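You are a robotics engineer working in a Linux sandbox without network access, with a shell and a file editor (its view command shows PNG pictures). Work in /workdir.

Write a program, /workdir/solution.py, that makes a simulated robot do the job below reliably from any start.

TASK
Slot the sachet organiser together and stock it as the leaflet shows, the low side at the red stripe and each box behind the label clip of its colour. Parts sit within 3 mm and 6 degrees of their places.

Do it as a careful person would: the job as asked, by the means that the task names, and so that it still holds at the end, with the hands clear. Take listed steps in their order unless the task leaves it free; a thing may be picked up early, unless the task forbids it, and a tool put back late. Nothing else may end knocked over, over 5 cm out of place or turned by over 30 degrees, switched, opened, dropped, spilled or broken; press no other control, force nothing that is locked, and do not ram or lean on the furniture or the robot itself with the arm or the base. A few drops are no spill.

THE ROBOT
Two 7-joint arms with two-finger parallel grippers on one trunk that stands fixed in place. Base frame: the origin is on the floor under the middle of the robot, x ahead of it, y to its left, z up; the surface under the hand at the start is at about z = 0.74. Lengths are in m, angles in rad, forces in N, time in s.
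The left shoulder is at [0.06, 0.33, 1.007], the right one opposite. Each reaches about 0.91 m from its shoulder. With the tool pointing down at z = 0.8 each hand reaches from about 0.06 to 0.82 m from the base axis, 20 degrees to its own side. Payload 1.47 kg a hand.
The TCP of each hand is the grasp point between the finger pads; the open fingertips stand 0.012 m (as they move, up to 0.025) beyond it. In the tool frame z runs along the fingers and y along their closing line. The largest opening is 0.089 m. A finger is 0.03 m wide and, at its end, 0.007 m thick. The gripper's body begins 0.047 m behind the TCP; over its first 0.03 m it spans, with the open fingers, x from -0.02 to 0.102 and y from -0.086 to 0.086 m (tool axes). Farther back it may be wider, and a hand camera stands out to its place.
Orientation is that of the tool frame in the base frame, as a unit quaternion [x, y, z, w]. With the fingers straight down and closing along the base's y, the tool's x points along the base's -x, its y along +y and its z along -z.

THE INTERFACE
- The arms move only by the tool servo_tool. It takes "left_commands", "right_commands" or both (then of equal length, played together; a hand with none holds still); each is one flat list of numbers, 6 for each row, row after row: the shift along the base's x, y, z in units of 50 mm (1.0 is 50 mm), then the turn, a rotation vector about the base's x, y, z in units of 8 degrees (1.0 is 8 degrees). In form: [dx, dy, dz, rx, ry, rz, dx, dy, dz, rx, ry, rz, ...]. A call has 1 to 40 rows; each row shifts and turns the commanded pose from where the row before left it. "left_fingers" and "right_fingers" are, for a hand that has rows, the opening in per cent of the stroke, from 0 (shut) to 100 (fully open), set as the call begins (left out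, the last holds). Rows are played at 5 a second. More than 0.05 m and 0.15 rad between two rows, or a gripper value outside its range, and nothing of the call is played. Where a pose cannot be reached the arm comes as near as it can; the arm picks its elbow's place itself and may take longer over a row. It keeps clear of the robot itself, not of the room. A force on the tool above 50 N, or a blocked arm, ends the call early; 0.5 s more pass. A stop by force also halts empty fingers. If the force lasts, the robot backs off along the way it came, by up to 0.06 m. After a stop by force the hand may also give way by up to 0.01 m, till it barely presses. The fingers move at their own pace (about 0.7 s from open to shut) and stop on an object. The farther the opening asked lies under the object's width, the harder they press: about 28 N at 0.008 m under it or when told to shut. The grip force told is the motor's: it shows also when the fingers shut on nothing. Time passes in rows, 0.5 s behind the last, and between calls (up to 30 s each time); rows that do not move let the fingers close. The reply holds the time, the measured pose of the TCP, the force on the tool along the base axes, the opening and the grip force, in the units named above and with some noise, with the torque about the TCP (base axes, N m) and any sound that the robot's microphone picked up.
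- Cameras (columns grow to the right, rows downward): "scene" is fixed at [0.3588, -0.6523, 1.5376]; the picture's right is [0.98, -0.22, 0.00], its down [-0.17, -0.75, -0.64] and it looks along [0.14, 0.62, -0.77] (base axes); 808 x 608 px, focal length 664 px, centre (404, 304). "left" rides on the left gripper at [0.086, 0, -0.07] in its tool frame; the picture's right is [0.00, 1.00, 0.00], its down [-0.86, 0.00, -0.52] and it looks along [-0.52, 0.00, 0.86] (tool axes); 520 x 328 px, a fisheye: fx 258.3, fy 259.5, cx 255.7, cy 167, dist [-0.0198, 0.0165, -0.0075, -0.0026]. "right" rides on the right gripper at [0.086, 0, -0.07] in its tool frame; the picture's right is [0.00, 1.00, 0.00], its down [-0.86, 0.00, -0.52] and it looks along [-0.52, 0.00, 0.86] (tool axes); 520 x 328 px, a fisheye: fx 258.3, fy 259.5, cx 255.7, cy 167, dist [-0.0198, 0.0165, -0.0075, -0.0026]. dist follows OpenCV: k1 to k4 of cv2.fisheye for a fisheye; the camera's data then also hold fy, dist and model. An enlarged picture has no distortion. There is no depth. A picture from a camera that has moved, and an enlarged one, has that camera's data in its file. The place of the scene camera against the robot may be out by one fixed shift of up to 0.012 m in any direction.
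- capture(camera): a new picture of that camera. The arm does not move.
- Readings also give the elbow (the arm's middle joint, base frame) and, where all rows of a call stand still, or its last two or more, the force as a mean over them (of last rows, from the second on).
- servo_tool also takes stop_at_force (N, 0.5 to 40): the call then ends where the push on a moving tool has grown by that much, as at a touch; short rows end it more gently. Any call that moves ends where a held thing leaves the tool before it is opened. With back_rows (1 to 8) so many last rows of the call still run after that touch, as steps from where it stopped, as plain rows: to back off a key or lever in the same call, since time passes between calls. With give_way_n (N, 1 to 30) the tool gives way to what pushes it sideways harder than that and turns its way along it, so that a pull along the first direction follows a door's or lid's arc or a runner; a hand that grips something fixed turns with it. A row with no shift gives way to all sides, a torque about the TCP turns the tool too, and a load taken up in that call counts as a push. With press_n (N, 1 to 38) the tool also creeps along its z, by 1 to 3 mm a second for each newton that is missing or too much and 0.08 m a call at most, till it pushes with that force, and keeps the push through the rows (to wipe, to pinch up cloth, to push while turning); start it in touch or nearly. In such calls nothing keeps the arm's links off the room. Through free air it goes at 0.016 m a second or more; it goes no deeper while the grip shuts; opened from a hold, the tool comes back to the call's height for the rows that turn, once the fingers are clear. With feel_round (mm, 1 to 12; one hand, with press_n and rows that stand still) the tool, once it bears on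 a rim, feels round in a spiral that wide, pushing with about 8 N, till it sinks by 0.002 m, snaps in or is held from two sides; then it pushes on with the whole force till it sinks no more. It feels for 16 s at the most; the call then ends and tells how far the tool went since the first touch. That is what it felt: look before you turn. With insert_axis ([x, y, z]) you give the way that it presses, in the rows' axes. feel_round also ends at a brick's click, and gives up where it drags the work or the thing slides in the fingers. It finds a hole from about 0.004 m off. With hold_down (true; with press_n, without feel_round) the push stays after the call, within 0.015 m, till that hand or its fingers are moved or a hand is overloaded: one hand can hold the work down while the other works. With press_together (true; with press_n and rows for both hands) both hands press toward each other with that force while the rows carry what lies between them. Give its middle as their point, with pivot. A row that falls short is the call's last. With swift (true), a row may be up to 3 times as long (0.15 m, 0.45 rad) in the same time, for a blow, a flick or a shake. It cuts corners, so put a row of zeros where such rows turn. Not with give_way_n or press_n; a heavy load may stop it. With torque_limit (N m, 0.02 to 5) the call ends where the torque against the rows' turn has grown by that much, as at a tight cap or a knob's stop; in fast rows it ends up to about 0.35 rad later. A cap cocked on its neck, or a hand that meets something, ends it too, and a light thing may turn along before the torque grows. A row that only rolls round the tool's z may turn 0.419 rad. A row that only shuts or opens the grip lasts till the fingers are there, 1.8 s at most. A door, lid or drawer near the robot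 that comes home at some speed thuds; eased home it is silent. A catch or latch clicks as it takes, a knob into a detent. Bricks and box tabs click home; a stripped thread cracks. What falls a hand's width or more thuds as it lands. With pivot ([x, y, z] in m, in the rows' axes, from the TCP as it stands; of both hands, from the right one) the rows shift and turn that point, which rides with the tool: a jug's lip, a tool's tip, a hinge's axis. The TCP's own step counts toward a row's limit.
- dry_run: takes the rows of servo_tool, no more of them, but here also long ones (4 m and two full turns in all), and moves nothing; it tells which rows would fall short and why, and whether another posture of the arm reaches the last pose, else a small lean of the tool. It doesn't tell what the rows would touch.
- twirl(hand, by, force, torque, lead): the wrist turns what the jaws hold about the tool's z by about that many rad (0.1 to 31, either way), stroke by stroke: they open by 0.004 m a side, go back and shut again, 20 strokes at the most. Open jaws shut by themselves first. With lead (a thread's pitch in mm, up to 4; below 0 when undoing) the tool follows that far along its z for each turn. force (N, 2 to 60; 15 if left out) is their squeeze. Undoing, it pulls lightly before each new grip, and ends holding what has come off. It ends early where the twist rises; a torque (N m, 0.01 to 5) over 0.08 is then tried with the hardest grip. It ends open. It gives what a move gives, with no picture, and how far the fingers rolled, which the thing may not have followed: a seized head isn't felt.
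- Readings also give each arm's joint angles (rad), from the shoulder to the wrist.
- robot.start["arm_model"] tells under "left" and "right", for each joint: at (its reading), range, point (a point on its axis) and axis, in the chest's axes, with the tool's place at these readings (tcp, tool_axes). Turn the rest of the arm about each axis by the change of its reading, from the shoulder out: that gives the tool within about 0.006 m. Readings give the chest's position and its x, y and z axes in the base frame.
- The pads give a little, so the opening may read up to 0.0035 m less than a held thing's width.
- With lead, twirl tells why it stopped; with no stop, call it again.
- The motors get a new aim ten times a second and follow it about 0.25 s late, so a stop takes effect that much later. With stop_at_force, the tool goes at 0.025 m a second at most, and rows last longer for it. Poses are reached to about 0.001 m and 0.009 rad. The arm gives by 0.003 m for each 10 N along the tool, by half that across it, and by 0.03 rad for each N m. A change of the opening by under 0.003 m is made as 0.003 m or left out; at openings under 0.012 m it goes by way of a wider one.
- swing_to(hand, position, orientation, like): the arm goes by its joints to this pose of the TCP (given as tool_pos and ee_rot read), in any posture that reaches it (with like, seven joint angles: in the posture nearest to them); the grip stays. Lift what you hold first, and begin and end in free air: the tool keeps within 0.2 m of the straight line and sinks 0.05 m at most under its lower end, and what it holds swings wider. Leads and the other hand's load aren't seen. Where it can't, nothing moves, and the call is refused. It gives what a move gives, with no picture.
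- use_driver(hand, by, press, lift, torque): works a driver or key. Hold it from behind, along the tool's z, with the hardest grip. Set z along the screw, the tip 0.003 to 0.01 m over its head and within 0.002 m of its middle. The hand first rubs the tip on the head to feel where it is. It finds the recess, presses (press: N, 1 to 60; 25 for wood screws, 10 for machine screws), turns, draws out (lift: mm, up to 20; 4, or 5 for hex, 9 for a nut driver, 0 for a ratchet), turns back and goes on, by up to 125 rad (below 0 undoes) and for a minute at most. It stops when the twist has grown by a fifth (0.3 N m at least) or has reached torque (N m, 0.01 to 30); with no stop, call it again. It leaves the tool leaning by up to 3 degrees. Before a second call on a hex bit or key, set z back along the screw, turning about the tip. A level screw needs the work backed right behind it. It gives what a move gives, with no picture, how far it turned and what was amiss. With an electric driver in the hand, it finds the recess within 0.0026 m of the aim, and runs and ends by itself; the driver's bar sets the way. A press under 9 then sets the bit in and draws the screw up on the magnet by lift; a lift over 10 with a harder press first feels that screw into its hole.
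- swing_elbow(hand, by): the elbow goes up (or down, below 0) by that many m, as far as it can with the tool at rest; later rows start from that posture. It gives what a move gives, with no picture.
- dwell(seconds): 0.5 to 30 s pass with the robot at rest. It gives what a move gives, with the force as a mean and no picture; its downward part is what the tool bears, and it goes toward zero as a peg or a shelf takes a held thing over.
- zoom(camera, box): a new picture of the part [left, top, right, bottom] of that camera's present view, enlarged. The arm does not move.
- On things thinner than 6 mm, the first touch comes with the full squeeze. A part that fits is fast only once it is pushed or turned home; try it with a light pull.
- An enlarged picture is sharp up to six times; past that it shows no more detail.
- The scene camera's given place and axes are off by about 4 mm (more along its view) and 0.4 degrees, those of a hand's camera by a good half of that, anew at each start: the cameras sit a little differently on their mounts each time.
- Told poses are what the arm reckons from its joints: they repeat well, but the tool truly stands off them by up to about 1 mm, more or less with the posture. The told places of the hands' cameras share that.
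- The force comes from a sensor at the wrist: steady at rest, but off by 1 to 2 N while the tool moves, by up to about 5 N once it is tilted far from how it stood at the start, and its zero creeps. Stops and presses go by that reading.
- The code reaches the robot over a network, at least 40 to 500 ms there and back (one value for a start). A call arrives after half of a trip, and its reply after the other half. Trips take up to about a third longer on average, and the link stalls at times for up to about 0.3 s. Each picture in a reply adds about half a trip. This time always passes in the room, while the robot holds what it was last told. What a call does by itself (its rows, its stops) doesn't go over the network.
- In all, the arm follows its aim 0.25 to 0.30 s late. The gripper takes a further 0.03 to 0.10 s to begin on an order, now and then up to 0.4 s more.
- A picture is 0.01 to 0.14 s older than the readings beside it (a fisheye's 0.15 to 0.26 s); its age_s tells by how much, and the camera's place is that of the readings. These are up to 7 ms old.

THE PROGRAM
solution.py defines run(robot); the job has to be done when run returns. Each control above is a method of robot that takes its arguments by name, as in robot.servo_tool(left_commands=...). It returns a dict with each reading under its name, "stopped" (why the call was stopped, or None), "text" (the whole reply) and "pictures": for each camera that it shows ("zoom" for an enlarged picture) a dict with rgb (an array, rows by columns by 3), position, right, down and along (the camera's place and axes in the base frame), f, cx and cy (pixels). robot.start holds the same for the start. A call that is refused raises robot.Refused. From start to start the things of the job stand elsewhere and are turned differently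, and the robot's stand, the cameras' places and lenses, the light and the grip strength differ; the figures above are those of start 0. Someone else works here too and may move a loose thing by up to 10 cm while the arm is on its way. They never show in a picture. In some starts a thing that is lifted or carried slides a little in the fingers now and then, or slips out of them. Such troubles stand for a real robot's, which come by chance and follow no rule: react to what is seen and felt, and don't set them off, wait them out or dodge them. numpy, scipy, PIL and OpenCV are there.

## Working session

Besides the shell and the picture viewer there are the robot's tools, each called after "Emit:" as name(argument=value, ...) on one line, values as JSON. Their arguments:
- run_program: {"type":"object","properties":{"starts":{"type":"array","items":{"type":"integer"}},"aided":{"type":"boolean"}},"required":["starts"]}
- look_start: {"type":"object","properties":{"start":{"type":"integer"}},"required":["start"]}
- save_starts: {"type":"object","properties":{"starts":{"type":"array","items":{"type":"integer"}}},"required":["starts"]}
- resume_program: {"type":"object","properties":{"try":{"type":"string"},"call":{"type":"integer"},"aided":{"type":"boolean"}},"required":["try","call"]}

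Start 0 reads:
time: 0.0
left_tool_pos: [0.4124, 0.2105, 1.0807]
left_ee_rot: [-0.002, 1.0, 0.0, -0.001]
left_ft_force: [0.0, 0.0, 0.0]
left_wrist_torque: [0.0, 0.0, 0.0]
left_width: 0.089
left_gripper_force: 0.0
left_joint angles: [1.482, -0.627, -0.834, 2.047, -0.449, 1.55, -2.375]
left_elbow: [0.0861, 0.4759, 1.265]
right_tool_pos: [0.4569, -0.0751, 1.0441]
right_ee_rot: [0.0, 1.0, 0.0, 0.0]
right_ft_force: [0.0, 0.0, 0.0]
right_wrist_torque: [0.0, 0.0, 0.0]
right_width: 0.089
right_gripper_force: 0.1
right_joint angles: [0.48, -0.028, 0.091, 1.852, 0.002, 1.318, -2.573]
right_elbow: [0.0969, -0.305, 1.301]
chest position: [-0.0, -0.0002, 1.0071]
chest axes: [[1.0, 0.0004, 0.0], [-0.0004, 1.0, 0.0], [0.0, 0.0, 1.0]]
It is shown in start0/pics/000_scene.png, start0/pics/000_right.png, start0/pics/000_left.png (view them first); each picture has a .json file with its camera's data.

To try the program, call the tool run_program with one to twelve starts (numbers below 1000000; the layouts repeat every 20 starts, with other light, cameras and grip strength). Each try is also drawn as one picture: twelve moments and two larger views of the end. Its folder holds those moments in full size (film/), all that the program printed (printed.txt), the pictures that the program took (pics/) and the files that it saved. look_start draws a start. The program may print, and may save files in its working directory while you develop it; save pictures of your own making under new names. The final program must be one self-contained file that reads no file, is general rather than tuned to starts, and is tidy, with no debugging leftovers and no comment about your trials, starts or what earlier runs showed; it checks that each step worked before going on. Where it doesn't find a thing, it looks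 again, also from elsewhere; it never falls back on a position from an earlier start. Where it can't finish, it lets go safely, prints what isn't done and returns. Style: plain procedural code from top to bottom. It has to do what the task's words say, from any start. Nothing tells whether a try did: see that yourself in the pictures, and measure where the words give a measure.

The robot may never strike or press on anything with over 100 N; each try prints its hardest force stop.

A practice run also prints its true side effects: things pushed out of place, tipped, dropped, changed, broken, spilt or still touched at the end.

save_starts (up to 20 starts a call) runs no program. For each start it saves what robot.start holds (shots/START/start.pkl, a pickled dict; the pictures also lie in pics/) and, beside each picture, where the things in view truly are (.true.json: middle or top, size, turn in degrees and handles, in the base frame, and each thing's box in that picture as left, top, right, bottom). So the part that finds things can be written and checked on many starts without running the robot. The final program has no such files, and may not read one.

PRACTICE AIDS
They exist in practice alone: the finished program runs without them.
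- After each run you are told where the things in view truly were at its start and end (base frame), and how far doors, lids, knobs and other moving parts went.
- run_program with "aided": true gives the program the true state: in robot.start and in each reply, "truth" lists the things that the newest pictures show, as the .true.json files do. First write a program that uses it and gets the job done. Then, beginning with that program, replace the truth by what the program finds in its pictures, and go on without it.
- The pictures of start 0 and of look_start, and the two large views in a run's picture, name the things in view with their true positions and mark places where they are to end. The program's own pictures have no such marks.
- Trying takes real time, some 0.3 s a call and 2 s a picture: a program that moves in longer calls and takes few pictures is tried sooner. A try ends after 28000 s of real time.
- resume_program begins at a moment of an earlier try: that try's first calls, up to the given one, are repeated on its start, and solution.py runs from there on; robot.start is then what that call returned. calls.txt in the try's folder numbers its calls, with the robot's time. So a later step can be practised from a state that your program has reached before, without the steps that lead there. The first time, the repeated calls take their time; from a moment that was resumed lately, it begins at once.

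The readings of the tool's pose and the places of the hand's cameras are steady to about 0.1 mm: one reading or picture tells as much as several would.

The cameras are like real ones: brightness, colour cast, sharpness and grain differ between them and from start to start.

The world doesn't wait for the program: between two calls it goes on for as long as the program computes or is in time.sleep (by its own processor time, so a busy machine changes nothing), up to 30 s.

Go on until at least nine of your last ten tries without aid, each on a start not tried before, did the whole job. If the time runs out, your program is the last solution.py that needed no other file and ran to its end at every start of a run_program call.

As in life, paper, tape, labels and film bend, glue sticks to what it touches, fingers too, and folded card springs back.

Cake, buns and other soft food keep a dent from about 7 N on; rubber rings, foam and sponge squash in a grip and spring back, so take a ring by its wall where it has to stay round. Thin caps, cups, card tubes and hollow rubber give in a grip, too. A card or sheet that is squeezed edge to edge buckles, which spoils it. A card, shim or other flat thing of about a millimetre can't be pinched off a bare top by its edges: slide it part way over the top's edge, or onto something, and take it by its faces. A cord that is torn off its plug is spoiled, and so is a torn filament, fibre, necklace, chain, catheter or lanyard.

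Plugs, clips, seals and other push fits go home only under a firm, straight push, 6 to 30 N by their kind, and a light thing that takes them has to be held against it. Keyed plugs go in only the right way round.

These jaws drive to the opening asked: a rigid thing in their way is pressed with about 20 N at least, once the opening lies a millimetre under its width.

```bash
cd /workdir; ls -laR . | head -60; cat start0/pics/*.json; nproc; free -g; python3 -V
```

```text
.:
total 16
drwxr-xr-x  4 agent agent 4096 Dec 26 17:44 .
drwxr-xr-x 22 root  root  4096 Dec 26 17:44 ..
drwxr-xr-x  2 agent agent 4096 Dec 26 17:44 pics
drwxr-xr-x  3 agent agent 4096 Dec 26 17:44 start0

./pics:
total 8
drwxr-xr-x 2 agent agent 4096 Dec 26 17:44 .
drwxr-xr-x 4 agent agent 4096 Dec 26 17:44 ..

./start0:
total 12
drwxr-xr-x 3 agent agent 4096 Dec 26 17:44 .
drwxr-xr-x 4 agent agent 4096 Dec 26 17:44 ..
drwxr-xr-x 2 agent agent 4096 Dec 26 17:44 pics

./start0/pics:
total 1176
drwxr-xr-x 2 agent agent   4096 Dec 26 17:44 .
drwxr-xr-x 3 agent agent   4096 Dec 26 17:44 ..
-rw-r--r-- 1 agent agent    273 Jan  1  1970 000_left.json
-rw-r--r-- 1 agent agent 252489 Jan  1  1970 000_left.png
-rw-r--r-- 1 agent agent    272 Jan  1  1970 000_right.json
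-rw-r--r-- 1 agent agent 282748 Jan  1  1970 000_right.png
-rw-r--r-- 1 agent agent    199 Jan  1  1970 000_scene.json
-rw-r--r-- 1 agent agent 642952 Jan  1  1970 000_scene.png
{"position": [0.3271, 0.2095, 1.1507], "right": [-0.0032, 1.0, 0.0003], "down": [0.8562, 0.0027, 0.5166], "along": [0.5166, 0.0019, -0.8562], "f": 258.3, "cx": 255.7, "cy": 167.0, "fy": 259.5, "dist": [-0.0198, 0.0165, -0.0075, -0.0026], "model": "fisheye", "age_s": 0.238}{"position": [0.3711, -0.076, 1.1141], "right": [-0.0003, 1.0, 0.001], "down": [0.8552, -0.0002, 0.5183], "along": [0.5183, 0.001, -0.8552], "f": 258.3, "cx": 255.7, "cy": 167.0, "fy": 259.5, "dist": [-0.0198, 0.0165, -0.0075, -0.0026], "model": "fisheye", "age_s": 0.228}{"position": [0.3588, -0.6523, 1.5376], "right": [0.9756, -0.2196, 0.0], "down": [-0.1694, -0.7526, -0.6364], "along": [0.1398, 0.6208, -0.7714], "f": 663.8, "cx": 404.0, "cy": 304.0, "age_s": 0.062}2
               total        used        free      shared  buff/cache   available
Mem:               3           0           3           0           0           3
Swap:              0           0           0
Python 3.13.15
```

View /workdir/start0/pics/000_scene.png

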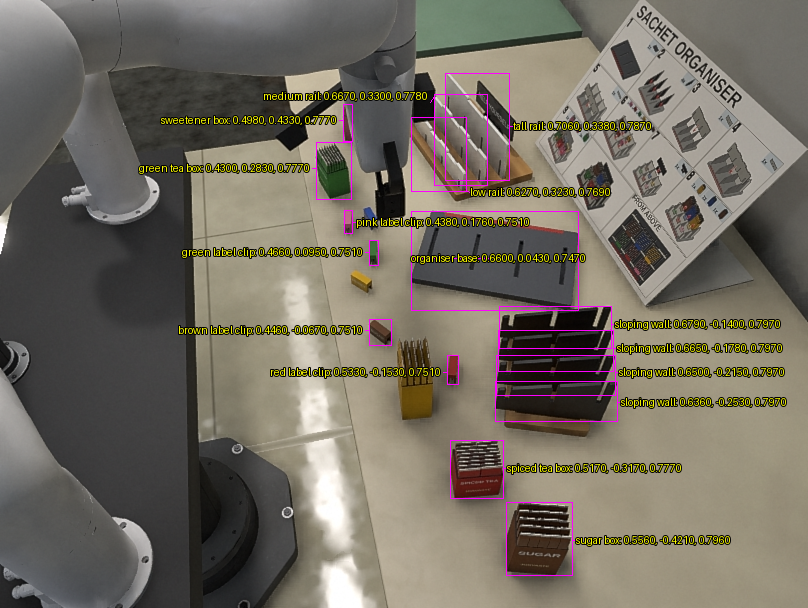

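View /workdir/start0/pics/000_right.png

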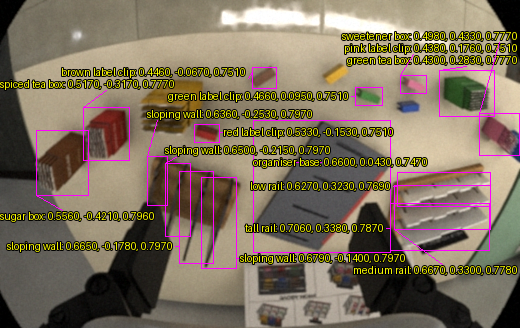

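View /workdir/start0/pics/000_left.png

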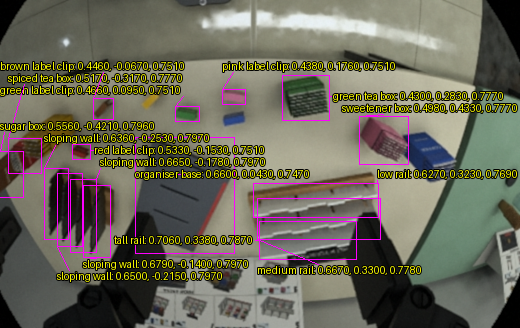

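Emit:
save_starts(starts=[0,1,2,3,4,5,6,7,8,9,10,11,12,13,14,15,16,17,18,19])

```text
shots/0: start.pkl, pics/000_scene.true.json, pics/000_right.true.json, pics/000_left.true.json
shots/1: start.pkl, pics/000_scene.true.json, pics/000_right.true.json, pics/000_left.true.json
shots/2: start.pkl, pics/000_scene.true.json, pics/000_right.true.json, pics/000_left.true.json
shots/3: start.pkl, pics/000_scene.true.json, pics/000_right.true.json, pics/000_left.true.json
shots/4: start.pkl, pics/000_scene.true.json, pics/000_right.true.json, pics/000_left.true.json
shots/5: start.pkl, pics/000_scene.true.json, pics/000_right.true.json, pics/000_left.true.json
shots/6: start.pkl, pics/000_scene.true.json, pics/000_right.true.json, pics/000_left.true.json
shots/7: start.pkl, pics/000_scene.true.json, pics/000_right.true.json, pics/000_left.true.json
shots/8: start.pkl, pics/000_scene.true.json, pics/000_right.true.json, pics/000_left.true.json
shots/9: start.pkl, pics/000_scene.true.json, pics/000_right.true.json, pics/000_left.true.json
shots/10: start.pkl, pics/000_scene.true.json, pics/000_right.true.json, pics/000_left.true.json
shots/11: start.pkl, pics/000_scene.true.json, pics/000_right.true.json, pics/000_left.true.json
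shots/12: start.pkl, pics/000_scene.true.json, pics/000_right.true.json, pics/000_left.true.json
shots/13: start.pkl, pics/000_scene.true.json, pics/000_right.true.json, pics/000_left.true.json
shots/14: start.pkl, pics/000_scene.true.json, pics/000_right.true.json, pics/000_left.true.json
shots/15: start.pkl, pics/000_scene.true.json, pics/000_right.true.json, pics/000_left.true.json
shots/16: start.pkl, pics/000_scene.true.json, pics/000_right.true.json, pics/000_left.true.json
shots/17: start.pkl, pics/000_scene.true.json, pics/000_right.true.json, pics/000_left.true.json
shots/18: start.pkl, pics/000_scene.true.json, pics/000_right.true.json, pics/000_left.true.json
shots/19: start.pkl, pics/000_scene.true.json, pics/000_right.true.json, pics/000_left.true.json
```

```bash
cd /workdir; cat > solution.py <<'EOF'
from PIL import Image
def run(robot):
    print({k:v for k,v in robot.start.items() if k not in('pictures',)})
    for i,b in enumerate([[530,0,808,310],[600,20,735,140],[680,80,808,210],[530,70,665,190],[590,130,725,260],[580,190,715,310],[400,190,600,320],[480,290,630,440],[400,60,550,210],[330,190,470,390]]):
        r=robot.zoom(camera='scene',box=b)
        print(r['text'])
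        p=r['pictures']['zoom']
        print({k:v for k,v in p.items() if k!='rgb'},p['rgb'].shape)
EOF
```

```text
(no output)
```

Emit:
run_program(starts=[0], aided=true)

```text
start 0: the program ran to its end; ended at 3 s after 10 calls; force stops 0; side effects: none; picture: runs/002_start0/film.png
truly, at the start (base frame, m): organiser base middle [0.66, 0.043, 0.747], turned 154.0 degrees; sloping wall middle [0.679, -0.14, 0.797], turned -111.0 degrees; sloping wall middle [0.665, -0.178, 0.797], turned -111.0 degrees; sloping wall middle [0.65, -0.215, 0.797], turned -111.0 degrees; sloping wall middle [0.636, -0.253, 0.797], turned -111.0 degrees; low rail middle [0.627, 0.323, 0.769], turned -80.0 degrees; medium rail middle [0.667, 0.33, 0.778], turned -80.0 degrees; tall rail middle [0.706, 0.338, 0.787], turned -80.0 degrees; green label clip middle [0.466, 0.095, 0.751], turned -103.0 degrees; green tea box middle [0.43, 0.283, 0.777], turned -77.0 degrees; red label clip middle [0.533, -0.153, 0.751], turned -109.0 degrees; spiced tea box middle [0.517, -0.317, 0.777], turned -8.0 degrees; pink label clip middle [0.438, 0.176, 0.751], turned -101.0 degrees; sweetener box middle [0.498, 0.433, 0.777], turned -109.0 degrees; brown label clip middle [0.446, -0.067, 0.751], turned -56.0 degrees; sugar box middle [0.556, -0.421, 0.796], turned 163.0 degrees
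truly, at the end (base frame, m): organiser base middle [0.66, 0.043, 0.747], turned 154.0 degrees; sloping wall middle [0.679, -0.14, 0.797], turned -111.0 degrees; sloping wall middle [0.665, -0.178, 0.797], turned -111.0 degrees; sloping wall middle [0.65, -0.215, 0.797], turned -111.0 degrees; sloping wall middle [0.636, -0.253, 0.797], turned -111.0 degrees; low rail middle [0.627, 0.323, 0.769], turned -80.0 degrees; medium rail middle [0.667, 0.33, 0.778], turned -80.0 degrees; tall rail middle [0.706, 0.338, 0.787], turned -80.0 degrees; green label clip middle [0.466, 0.095, 0.751], turned -103.0 degrees; green tea box middle [0.43, 0.283, 0.777], turned -77.0 degrees; red label clip middle [0.533, -0.153, 0.751], turned -109.0 degrees; spiced tea box middle [0.517, -0.317, 0.777], turned -8.0 degrees; pink label clip middle [0.438, 0.176, 0.751], turned -101.0 degrees; sweetener box middle [0.498, 0.433, 0.777], turned -109.0 degrees; brown label clip middle [0.446, -0.067, 0.751], turned -56.0 degrees; sugar box middle [0.556, -0.421, 0.796], turned 163.0 degrees
ng': array([ 0.1398,  0.6208, -0.7714]), 'f': 3363.4, 'cx': -931.1, 'cy': 1438.9, 'age_s': 0.071} (608, 808, 3)
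4.68 times; it has an f, cx and cy of its own
{'position': array([ 0.3588, -0.6523,  1.5376]), 'right': array([ 0.9756, -0.2196,  0.    ]), 'down': array([-0.1694, -0.7526, -0.6364]), 'along': array([ 0.1398,  0.6208, -0.7714]), 'f': 3104.7, 'cx': -1081.5, 'cy': 1047.6, 'age_s': 0.074} (608, 808, 3)
5.07 times; it has an f, cx and cy of its own
{'position': array([ 0.3588, -0.6523,  1.5376]), 'right': array([ 0.9756, -0.2196,  0.    ]), 'down': array([-0.1694, -0.7526, -0.6364]), 'along': array([ 0.1398,  0.6208, -0.7714]), 'f': 3363.4, 'cx': -576.4, 'cy': 1185.6, 'age_s': 0.087} (608, 808, 3)
4.68 times; it has an f, cx and cy of its own
{'position': array([ 0.3588, -0.6523,  1.5376]), 'right': array([ 0.9756, -0.2196,  0.    ]), 'down': array([-0.1694, -0.7526, -0.6364]), 'along': array([ 0.1398,  0.6208, -0.7714]), 'f': 3104.7, 'cx': -781.6, 'cy': 813.8, 'age_s': 0.1} (608, 808, 3)
5.07 times; it has an f, cx and cy of its own
{'position': array([ 0.3588, -0.6523,  1.5376]), 'right': array([ 0.9756, -0.2196,  0.    ]), 'down': array([-0.1694, -0.7526, -0.6364]), 'along': array([ 0.1398,  0.6208, -0.7714]), 'f': 3363.4, 'cx': -829.7, 'cy': 577.6, 'age_s': 0.113} (608, 808, 3)
4.04 times; it has an f, cx and cy of its own
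{'position': array([ 0.3588, -0.6523,  1.5376]), 'right': array([ 0.9756, -0.2196,  0.    ]), 'down': array([-0.1694, -0.7526, -0.6364]), 'along': array([ 0.1398,  0.6208, -0.7714]), 'f': 2681.9, 'cx': 16.2, 'cy': 502.0, 'age_s': 0.059} (608, 808, 3)
4.05 times; it has an f, cx and cy of its own
{'position': array([ 0.3588, -0.6523,  1.5376]), 'right': array([ 0.9756, -0.2196,  0.    ]), 'down': array([-0.1694, -0.7526, -0.6364]), 'along': array([ 0.1398,  0.6208, -0.7714]), 'f': 2690.7, 'cx': -208.1, 'cy': 56.7, 'age_s': 0.082} (608, 808, 3)
4.05 times; it has an f, cx and cy of its own
{'position': array([ 0.3588, -0.6523,  1.5376]), 'right': array([ 0.9756, -0.2196,  0.    ]), 'down': array([-0.1694, -0.7526, -0.6364]), 'along': array([ 0.1398,  0.6208, -0.7714]), 'f': 2690.7, 'cx': 116.2, 'cy': 989.0, 'age_s': 0.105} (608, 808, 3)
3.04 times; it has an f, cx and cy of its own
{'position': array([ 0.3588, -0.6523,  1.5376]), 'right': array([ 0.9756, -0.2196,  0.    ]), 'down': array([-0.1694, -0.7526, -0.6364]), 'along': array([ 0.1398,  0.6208, -0.7714]), 'f': 2018.0, 'cx': 416.2, 'cy': 346.6, 'age_s': 0.118} (608, 808, 3)
```

```bash
cd /workdir; ls -R runs | head -60; head -c 9000 runs/002_start0/printed.txt; echo; cat shots/0/pics/000_scene.true.json
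```

```text
runs:
002_start0

runs/002_start0:
calls.txt
film
film.png
pics
printed.txt
solution.py

runs/002_start0/film:
00_0s.png
01_0s.png
02_0s.png
03_0s.png
04_0s.png
05_0s.png
06_3s.png
07_3s.png
08_3s.png
09_3s.png
10_3s.png
11_3s.png

runs/002_start0/pics:
000_left.json
000_left.png
000_right.json
000_right.png
000_scene.json
000_scene.png
001_zoom.json
001_zoom.png
002_zoom.json
002_zoom.png
003_zoom.json
003_zoom.png
004_zoom.json
004_zoom.png
005_zoom.json
005_zoom.png
006_zoom.json
006_zoom.png
007_zoom.json
007_zoom.png
008_zoom.json
008_zoom.png
009_zoom.json
009_zoom.png
010_zoom.json
010_zoom.png
{'stopped': None, 'text': 'time: 0.0\nleft_tool_pos: [0.4124, 0.2105, 1.0807]\nleft_ee_rot: [-0.002, 1.0, 0.0, -0.001]\nleft_ft_force: [0.0, 0.0, 0.0]\nleft_wrist_torque: [0.0, 0.0, 0.0]\nleft_width: 0.089\nleft_gripper_force: 0.0\nleft_joint angles: [1.482, -0.627, -0.834, 2.047, -0.449, 1.55, -2.375]\nleft_elbow: [0.0861, 0.4759, 1.265]\nright_tool_pos: [0.4569, -0.0751, 1.0441]\nright_ee_rot: [0.0, 1.0, 0.0, 0.0]\nright_ft_force: [0.0, 0.0, 0.0]\nright_wrist_torque: [0.0, 0.0, 0.0]\nright_width: 0.089\nright_gripper_force: 0.1\nright_joint angles: [0.48, -0.028, 0.091, 1.852, 0.002, 1.318, -2.573]\nright_elbow: [0.0969, -0.305, 1.301]\nchest position: [-0.0, -0.0002, 1.0071]\nchest axes: [[1.0, 0.0004, 0.0], [-0.0004, 1.0, 0.0], [0.0, 0.0, 1.0]]', 'time': 0.0, 'left_tool_pos': [0.4124, 0.2105, 1.0807], 'left_ee_rot': [-0.002, 1.0, 0.0, -0.001], 'left_ft_force': [0.0, 0.0, 0.0], 'left_wrist_torque': [0.0, 0.0, 0.0], 'left_width': 0.089, 'left_gripper_force': 0.0, 'left_joint angles': [1.482, -0.627, -0.834, 2.047, -0.449, 1.55, -2.375], 'left_elbow': [0.0861, 0.4759, 1.265], 'right_tool_pos': [0.4569, -0.0751, 1.0441], 'right_ee_rot': [0.0, 1.0, 0.0, 0.0], 'right_ft_force':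 [0.0, 0.0, 0.0], 'right_wrist_torque': [0.0, 0.0, 0.0], 'right_width': 0.089, 'right_gripper_force': 0.1, 'right_joint angles': [0.48, -0.028, 0.091, 1.852, 0.002, 1.318, -2.573], 'right_elbow': [0.0969, -0.305, 1.301], 'chest position': [-0.0, -0.0002, 1.0071], 'chest axes': [[1.0, 0.0004, 0.0], [-0.0004, 1.0, 0.0], [0.0, 0.0, 1.0]], 'truth': [{'name': 'organiser base', 'centre': [0.66, 0.043, 0.747], 'size': [0.25, 0.16, 0.014], 'yaw': 154.0, 'tilt': 0, 'foot_top_z': [0.74, 0.754]}, {'name': 'sloping wall', 'centre': [0.679, -0.14, 0.797], 'size': [0.005, 0.14, 0.097], 'yaw': -111.0, 'tilt': 0, 'foot_top_z': [0.748, 0.845]}, {'name': 'sloping wall', 'centre': [0.665, -0.178, 0.797], 'size': [0.005, 0.14, 0.097], 'yaw': -111.0, 'tilt': 0, 'foot_top_z': [0.748, 0.845]}, {'name': 'sloping wall', 'centre': [0.65, -0.215, 0.797], 'size': [0.005, 0.14, 0.097], 'yaw': -111.0, 'tilt': 0, 'foot_top_z': [0.748, 0.845]}, {'name': 'sloping wall', 'centre': [0.636, -0.253, 0.797], 'size': [0.005, 0.14, 0.097], 'yaw': -111.0, 'tilt': 0, 'foot_top_z': [0.748, 0.845]}, {'name': 'low rail', 'centre': [0.627, 0.323, 0.769], 'size': [0.24, 0.005, 0.05], 'yaw': -80.0, 'tilt': 0, 'foot_top_z': [0.744, 0.794]}, {'name': 'medium rail', 'centre': [0.667, 0.33, 0.778], 'size': [0.24, 0.005, 0.068], 'yaw': -80.0, 'tilt': 0, 'foot_top_z': [0.744, 0.812]}, {'name': 'tall rail', 'centre': [0.706, 0.338, 0.787], 'size': [0.24, 0.005, 0.086], 'yaw': -80.0, 'tilt': 0, 'foot_top_z': [0.744, 0.83]}, {'name': 'green label clip', 'centre': [0.466, 0.095, 0.751], 'size': [0.034, 0.012, 0.022], 'yaw': -103.0, 'tilt': 0, 'foot_top_z': [0.74, 0.762]}, {'name': 'green tea box', 'centre': [0.43, 0.283, 0.777], 'size': [0.056, 0.04, 0.075], 'yaw': -77.0, 'tilt': 0, 'foot_top_z': [0.74, 0.815]}, {'name': 'red label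 clip', 'centre': [0.533, -0.153, 0.751], 'size': [0.034, 0.012, 0.022], 'yaw': -109.0, 'tilt': 0, 'foot_top_z': [0.74, 0.762]}, {'name': 'spiced tea box', 'centre': [0.517, -0.317, 0.777], 'size': [0.056, 0.04, 0.075], 'yaw': -8.0, 'tilt': 0, 'foot_top_z': [0.74, 0.815]}, {'name': 'pink label clip', 'centre': [0.438, 0.176, 0.751], 'size': [0.034, 0.012, 0.022], 'yaw': -101.0, 'tilt': 0, 'foot_top_z': [0.74, 0.762]}, {'name': 'sweetener box', 'centre': [0.498, 0.433, 0.777], 'size': [0.056, 0.04, 0.075], 'yaw': -109.0, 'tilt': 0, 'foot_top_z': [0.74, 0.815]}, {'name': 'brown label clip', 'centre': [0.446, -0.067, 0.751], 'size': [0.034, 0.012, 0.022], 'yaw': -56.0, 'tilt': 0, 'foot_top_z': [0.74, 0.762]}, {'name': 'sugar box', 'centre': [0.556, -0.421, 0.796], 'size': [0.056, 0.04, 0.113], 'yaw': 163.0, 'tilt': 0, 'foot_top_z': [0.74, 0.853]}], 'arm_model': {'left': {'at': [1.48213, -0.62727, -0.83427, 2.04692, -0.44907, 1.55055, -2.37539], 'range': [[-3.05433, 3.05433], [-2.02458, 2.05949], [-3.05433, 3.05433], [-0.05236, 3.15905], [-3.05433, 3.05433], [-1.65806, 3.10669], [-3.05433, 3.05433]], 'point': [[0.06, 0.33, 0.0], [0.06, 0.33, 0.0], [0.0448, 0.5013, 0.2372], [0.086, 0.4763, 0.2579], [0.3578, 0.2629, 0.3206], [0.3578, 0.2629, 0.3206], [0.4126, 0.2104, 0.2236]], 'axis': [[0.0, 0.0, -1.0], [0.9961, 0.0885, 0.0], [0.052, -0.5847, -0.8096], [0.616, 0.6568, -0.4348], [-0.7224, 0.6912, 0.0207], [0.6913, 0.7226, -0.0009], [0.0009, 0.0004, 1.0]], 'slides': [False, False, False, False, False, False, False], 'tcp': [0.4125, 0.2103, 0.0738], 'tool_axes': [[-1.0, -0.0028, 0.0009], [-0.0028, 1.0, -0.0004], [-0.0009, -0.0004, -1.0]]}, 'right': {'at': [0.47909, -0.02827, 0.09006, 1.85127, 0.00262, 1.31772, -2.57296], 'range': [[-3.05433, 3.05433], [-2.02458, 2.05949], [-3.05433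, 3.05433], [-0.05236, 3.15905], [-3.05433, 3.05433], [-1.65806, 3.10669], [-3.05433, 3.05433]], 'point': [[0.06, -0.33, 0.0], [0.06, -0.33, 0.0], [0.0527, -0.3338, 0.2929], [0.0969, -0.3055, 0.2944], [0.3926, -0.1164, 0.2839], [0.3926, -0.1164, 0.2839], [0.4567, -0.0754, 0.187]], 'axis': [[0.0, 0.0, 1.0], [-0.461, 0.8874, 0.0], [-0.0251, -0.013, 0.9996], [-0.5389, 0.8424, -0.0025], [0.8161, 0.5213, -0.2496], [-0.5383, 0.8427, -0.0001], [0.0008, 0.0004, -1.0]], 'slides': [False, False, False, False, False, False, False], 'tcp': [0.4568, -0.0754, 0.0372], 'tool_axes': [[-1.0, 0.0001, -0.0008], [0.0001, 1.0, 0.0004], [0.0008, 0.0004, -1.0]]}}}
1.96 times; it has an f, cx and cy of its own
{'position': array([ 0.3588, -0.6523,  1.5376]), 'right': array([ 0.9756, -0.2196,  0.    ]), 'down': array([-0.1694, -0.7526, -0.6364]), 'along': array([ 0.1398,  0.6208, -0.7714]), 'f': 1302.0, 'cx': 15.6, 'cy': 596.2, 'age_s': 0.105} (608, 808, 3)
5.07 times; it has an f, cx and cy of its own
{'position': array([ 0.3588, -0.6523,  1.5376]), 'right': array([ 0.9756, -0.2196,  0.    ]), 'down': array([-0.1694, -0.7526, -0.6364]), 'along': array([ 0.1398,  0.6208, -0.7714]), 'f': 3363.4, 'cx': -931.1, 'cy': 1438.9, 'age_s': 0.071} (608, 808, 3)
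4.68 times; it has an f, cx and cy of its own
{'position': array([ 0.3588, -0.6523,  1.5376]), 'right': array([ 0.9756, -0.2196,  0.    ]), 'down': array([-0.1694, -0.7526, -0.6364]), 'along': array([ 0.1398,  0.6208, -0.7714]), 'f': 3104.7, 'cx': -1081.5, 'cy': 1047.6, 'age_s': 0.074} (608, 808, 3)
5.07 times; it has an f, cx and cy of its own
{'position': array([ 0.3588, -0.6523,  1.5376]), 'right': array([ 0.9756, -0.2196,  0.    ]), 'down': array([-0.1694, -0.7526, -0.6364]), 'along': array([ 0.1398,  0.6208, -0.7714]), 'f': 3363.4, 'cx': -576.4, 'cy': 1185.6, 'age_s': 0.087} (608, 808, 3)
4.68 times; it has an f, cx and cy of its own
{'position': array([ 0.3588, -0.6523,  1.5376]), 'right': array([ 0.9756, -0.2196,  0.    ]), 'down': array([-0.1694, -0.7526, -0.6364]), 'along': array([ 0.1398,  0.6208, -0.7714]), 'f': 3104.7, 'cx': -781.6, 'cy': 813.8, 'age_s': 0.1} (608, 808, 3)
5.07 times; it has an f, cx and cy of its own
{'position': array([ 0.3588, -0.6523,  1.5376]), 'right': array([ 0.9756, -0.2196,  0.    ]), 'down': array([-0.1694, -0.7526, -0.6364]), 'along': array([ 0.1398,  0.6208, -0.7714]), 'f': 3363.4, 'cx': -829.7, 'cy': 577.6, 'age_s': 0.113} (608, 808, 3)
4.04 times; it has an f, cx and cy of its own
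{'position': array([ 0.3588, -0.6523,  1.5376]), 'right': array([ 0.9756, -0.2196,  0.    ]), 'down': array([-0.1694, -0.7526, -0.6364]), 'along': array([ 0.1398,  0.6208, -0.7714]), 'f': 2681.9, 'cx': 16.2, 'cy': 502.0, 'age_s': 0.059} (608, 808, 3)
4.05 times; it has an f, cx and cy of its own
{'position': array([ 0.3588, -0.6523,  1.5376]), 'right': array([ 0.9756, -0.2196,  0.    ]), 'down': array([-0.1694, -0.7526, -0.6364]), 'along': array([ 0.1398,  0.6208, -0.7714]), 'f': 2690.7, 'cx': -208.1, 'cy': 56.7, 'age_s': 0.082} (608, 808, 3)
4.05 times; it has an f, cx and cy of its own
{'position': array([ 0.3588, -0.6523,  1.5376]), 'right': array([ 0.9756, -0.2196,  0.    ]), 'down': array([-0.1694, -0.7526, -0.6364]), 'along': array([ 0.1398,  0.6208, -0.7714]), 'f': 2690.7, 'cx': 116.2, 'cy': 989.0, 'age_s': 0.105} (608, 808, 3)
3.04 times; it has an f, cx and cy of its own
{'position': array([ 0.3588, -0.6523,  1.5376]), 'right': array([ 0.9756, -0.2196,  0.    ]), 'down': array([-0.1694, -0.7526, -0.6364]), 'along': array([ 0.1398,  0.6208, -0.7714]), 'f': 2018.0, 'cx': 416.2, 'cy': 346.6, 'age_s': 0.118} (608, 808, 3)

{"time_s": 0.0, "things": [{"name": "organiser base", "centre": [0.66, 0.043, 0.747], "size": [0.25, 0.16, 0.014], "yaw": 154.0, "tilt": 0, "foot_top_z": [0.74, 0.754], "box": [411, 211, 578, 310]}, {"name": "sloping wall", "centre": [0.679, -0.14, 0.797], "size": [0.005, 0.14, 0.097], "yaw": -111.0, "tilt": 0, "foot_top_z": [0.748, 0.845], "box": [499, 306, 611, 348]}, {"name": "sloping wall", "centre": [0.665, -0.178, 0.797], "size": [0.005, 0.14, 0.097], "yaw": -111.0, "tilt": 0, "foot_top_z": [0.748, 0.845], "box": [498, 330, 613, 371]}, {"name": "sloping wall", "centre": [0.65, -0.215, 0.797], "size": [0.005, 0.14, 0.097], "yaw": -111.0, "tilt":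 0, "foot_top_z": [0.748, 0.845], "box": [496, 355, 615, 395]}, {"name": "sloping wall", "centre": [0.636, -0.253, 0.797], "size": [0.005, 0.14, 0.097], "yaw": -111.0, "tilt": 0, "foot_top_z": [0.748, 0.845], "box": [495, 381, 617, 421]}, {"name": "low rail", "centre": [0.627, 0.323, 0.769], "size": [0.24, 0.005, 0.05], "yaw": -80.0, "tilt": 0, "foot_top_z": [0.744, 0.794], "box": [411, 117, 466, 191]}, {"name": "medium rail", "centre": [0.667, 0.33, 0.778], "size": [0.24, 0.005, 0.068], "yaw": -80.0, "tilt": 0, "foot_top_z": [0.744, 0.812], "box": [434, 94, 487, 185]}, {"name": "tall rail", "centre": [0.706, 0.338, 0.787], "size": [0.24, 0.005, 0.086], "yaw": -80.0, "tilt": 0, "foot_top_z": [0.744, 0.83], "box": [445, 73, 509, 180]}, {"name": "green label clip", "centre": [0.466, 0.095, 0.751], "size": [0.034, 0.012, 0.022], "yaw": -103.0, "tilt": 0, "foot_top_z": [0.74, 0.762], "box": [369, 240, 378, 265]}, {"name": "green tea box", "centre": [0.43, 0.283, 0.777], "size": [0.056, 0.04, 0.075], "yaw": -77.0, "tilt": 0, "foot_top_z": [0.74, 0.815], "box": [316, 142, 351, 199]}, {"name": "red label clip", "centre": [0.533, -0.153, 0.751], "size": [0.034, 0.012, 0.022], "yaw": -109.0, "tilt": 0, "foot_top_z": [0.74, 0.762], "box": [447, 355, 458, 384]}, {"name": "spiced tea box", "centre": [0.517, -0.317, 0.777], "size": [0.056, 0.04, 0.075], "yaw": -8.0, "tilt": 0, "foot_top_z": [0.74, 0.815], "box": [450, 440, 503, 498]}, {"name": "pink label clip", "centre": [0.438, 0.176, 0.751], "size": [0.034, 0.012, 0.022], "yaw": -101.0, "tilt": 0, "foot_top_z": [0.74, 0.762], "box": [344, 210, 352, 233]}, {"name": "sweetener box", "centre": [0.498, 0.433, 0.777], "size": [0.056, 0.04, 0.075], "yaw": -109.0, "tilt": 0, "foot_top_z": [0.74, 0.815], "box": [343, 104, 352, 141]}, {"name":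 "brown label clip", "centre": [0.446, -0.067, 0.751], "size": [0.034, 0.012, 0.022], "yaw": -56.0, "tilt": 0, "foot_top_z": [0.74, 0.762], "box": [369, 319, 391, 345]}, {"name": "sugar box", "centre": [0.556, -0.421, 0.796], "size": [0.056, 0.04, 0.113], "yaw": 163.0, "tilt": 0, "foot_top_z": [0.74, 0.853], "box": [506, 502, 572, 575]}]}
```

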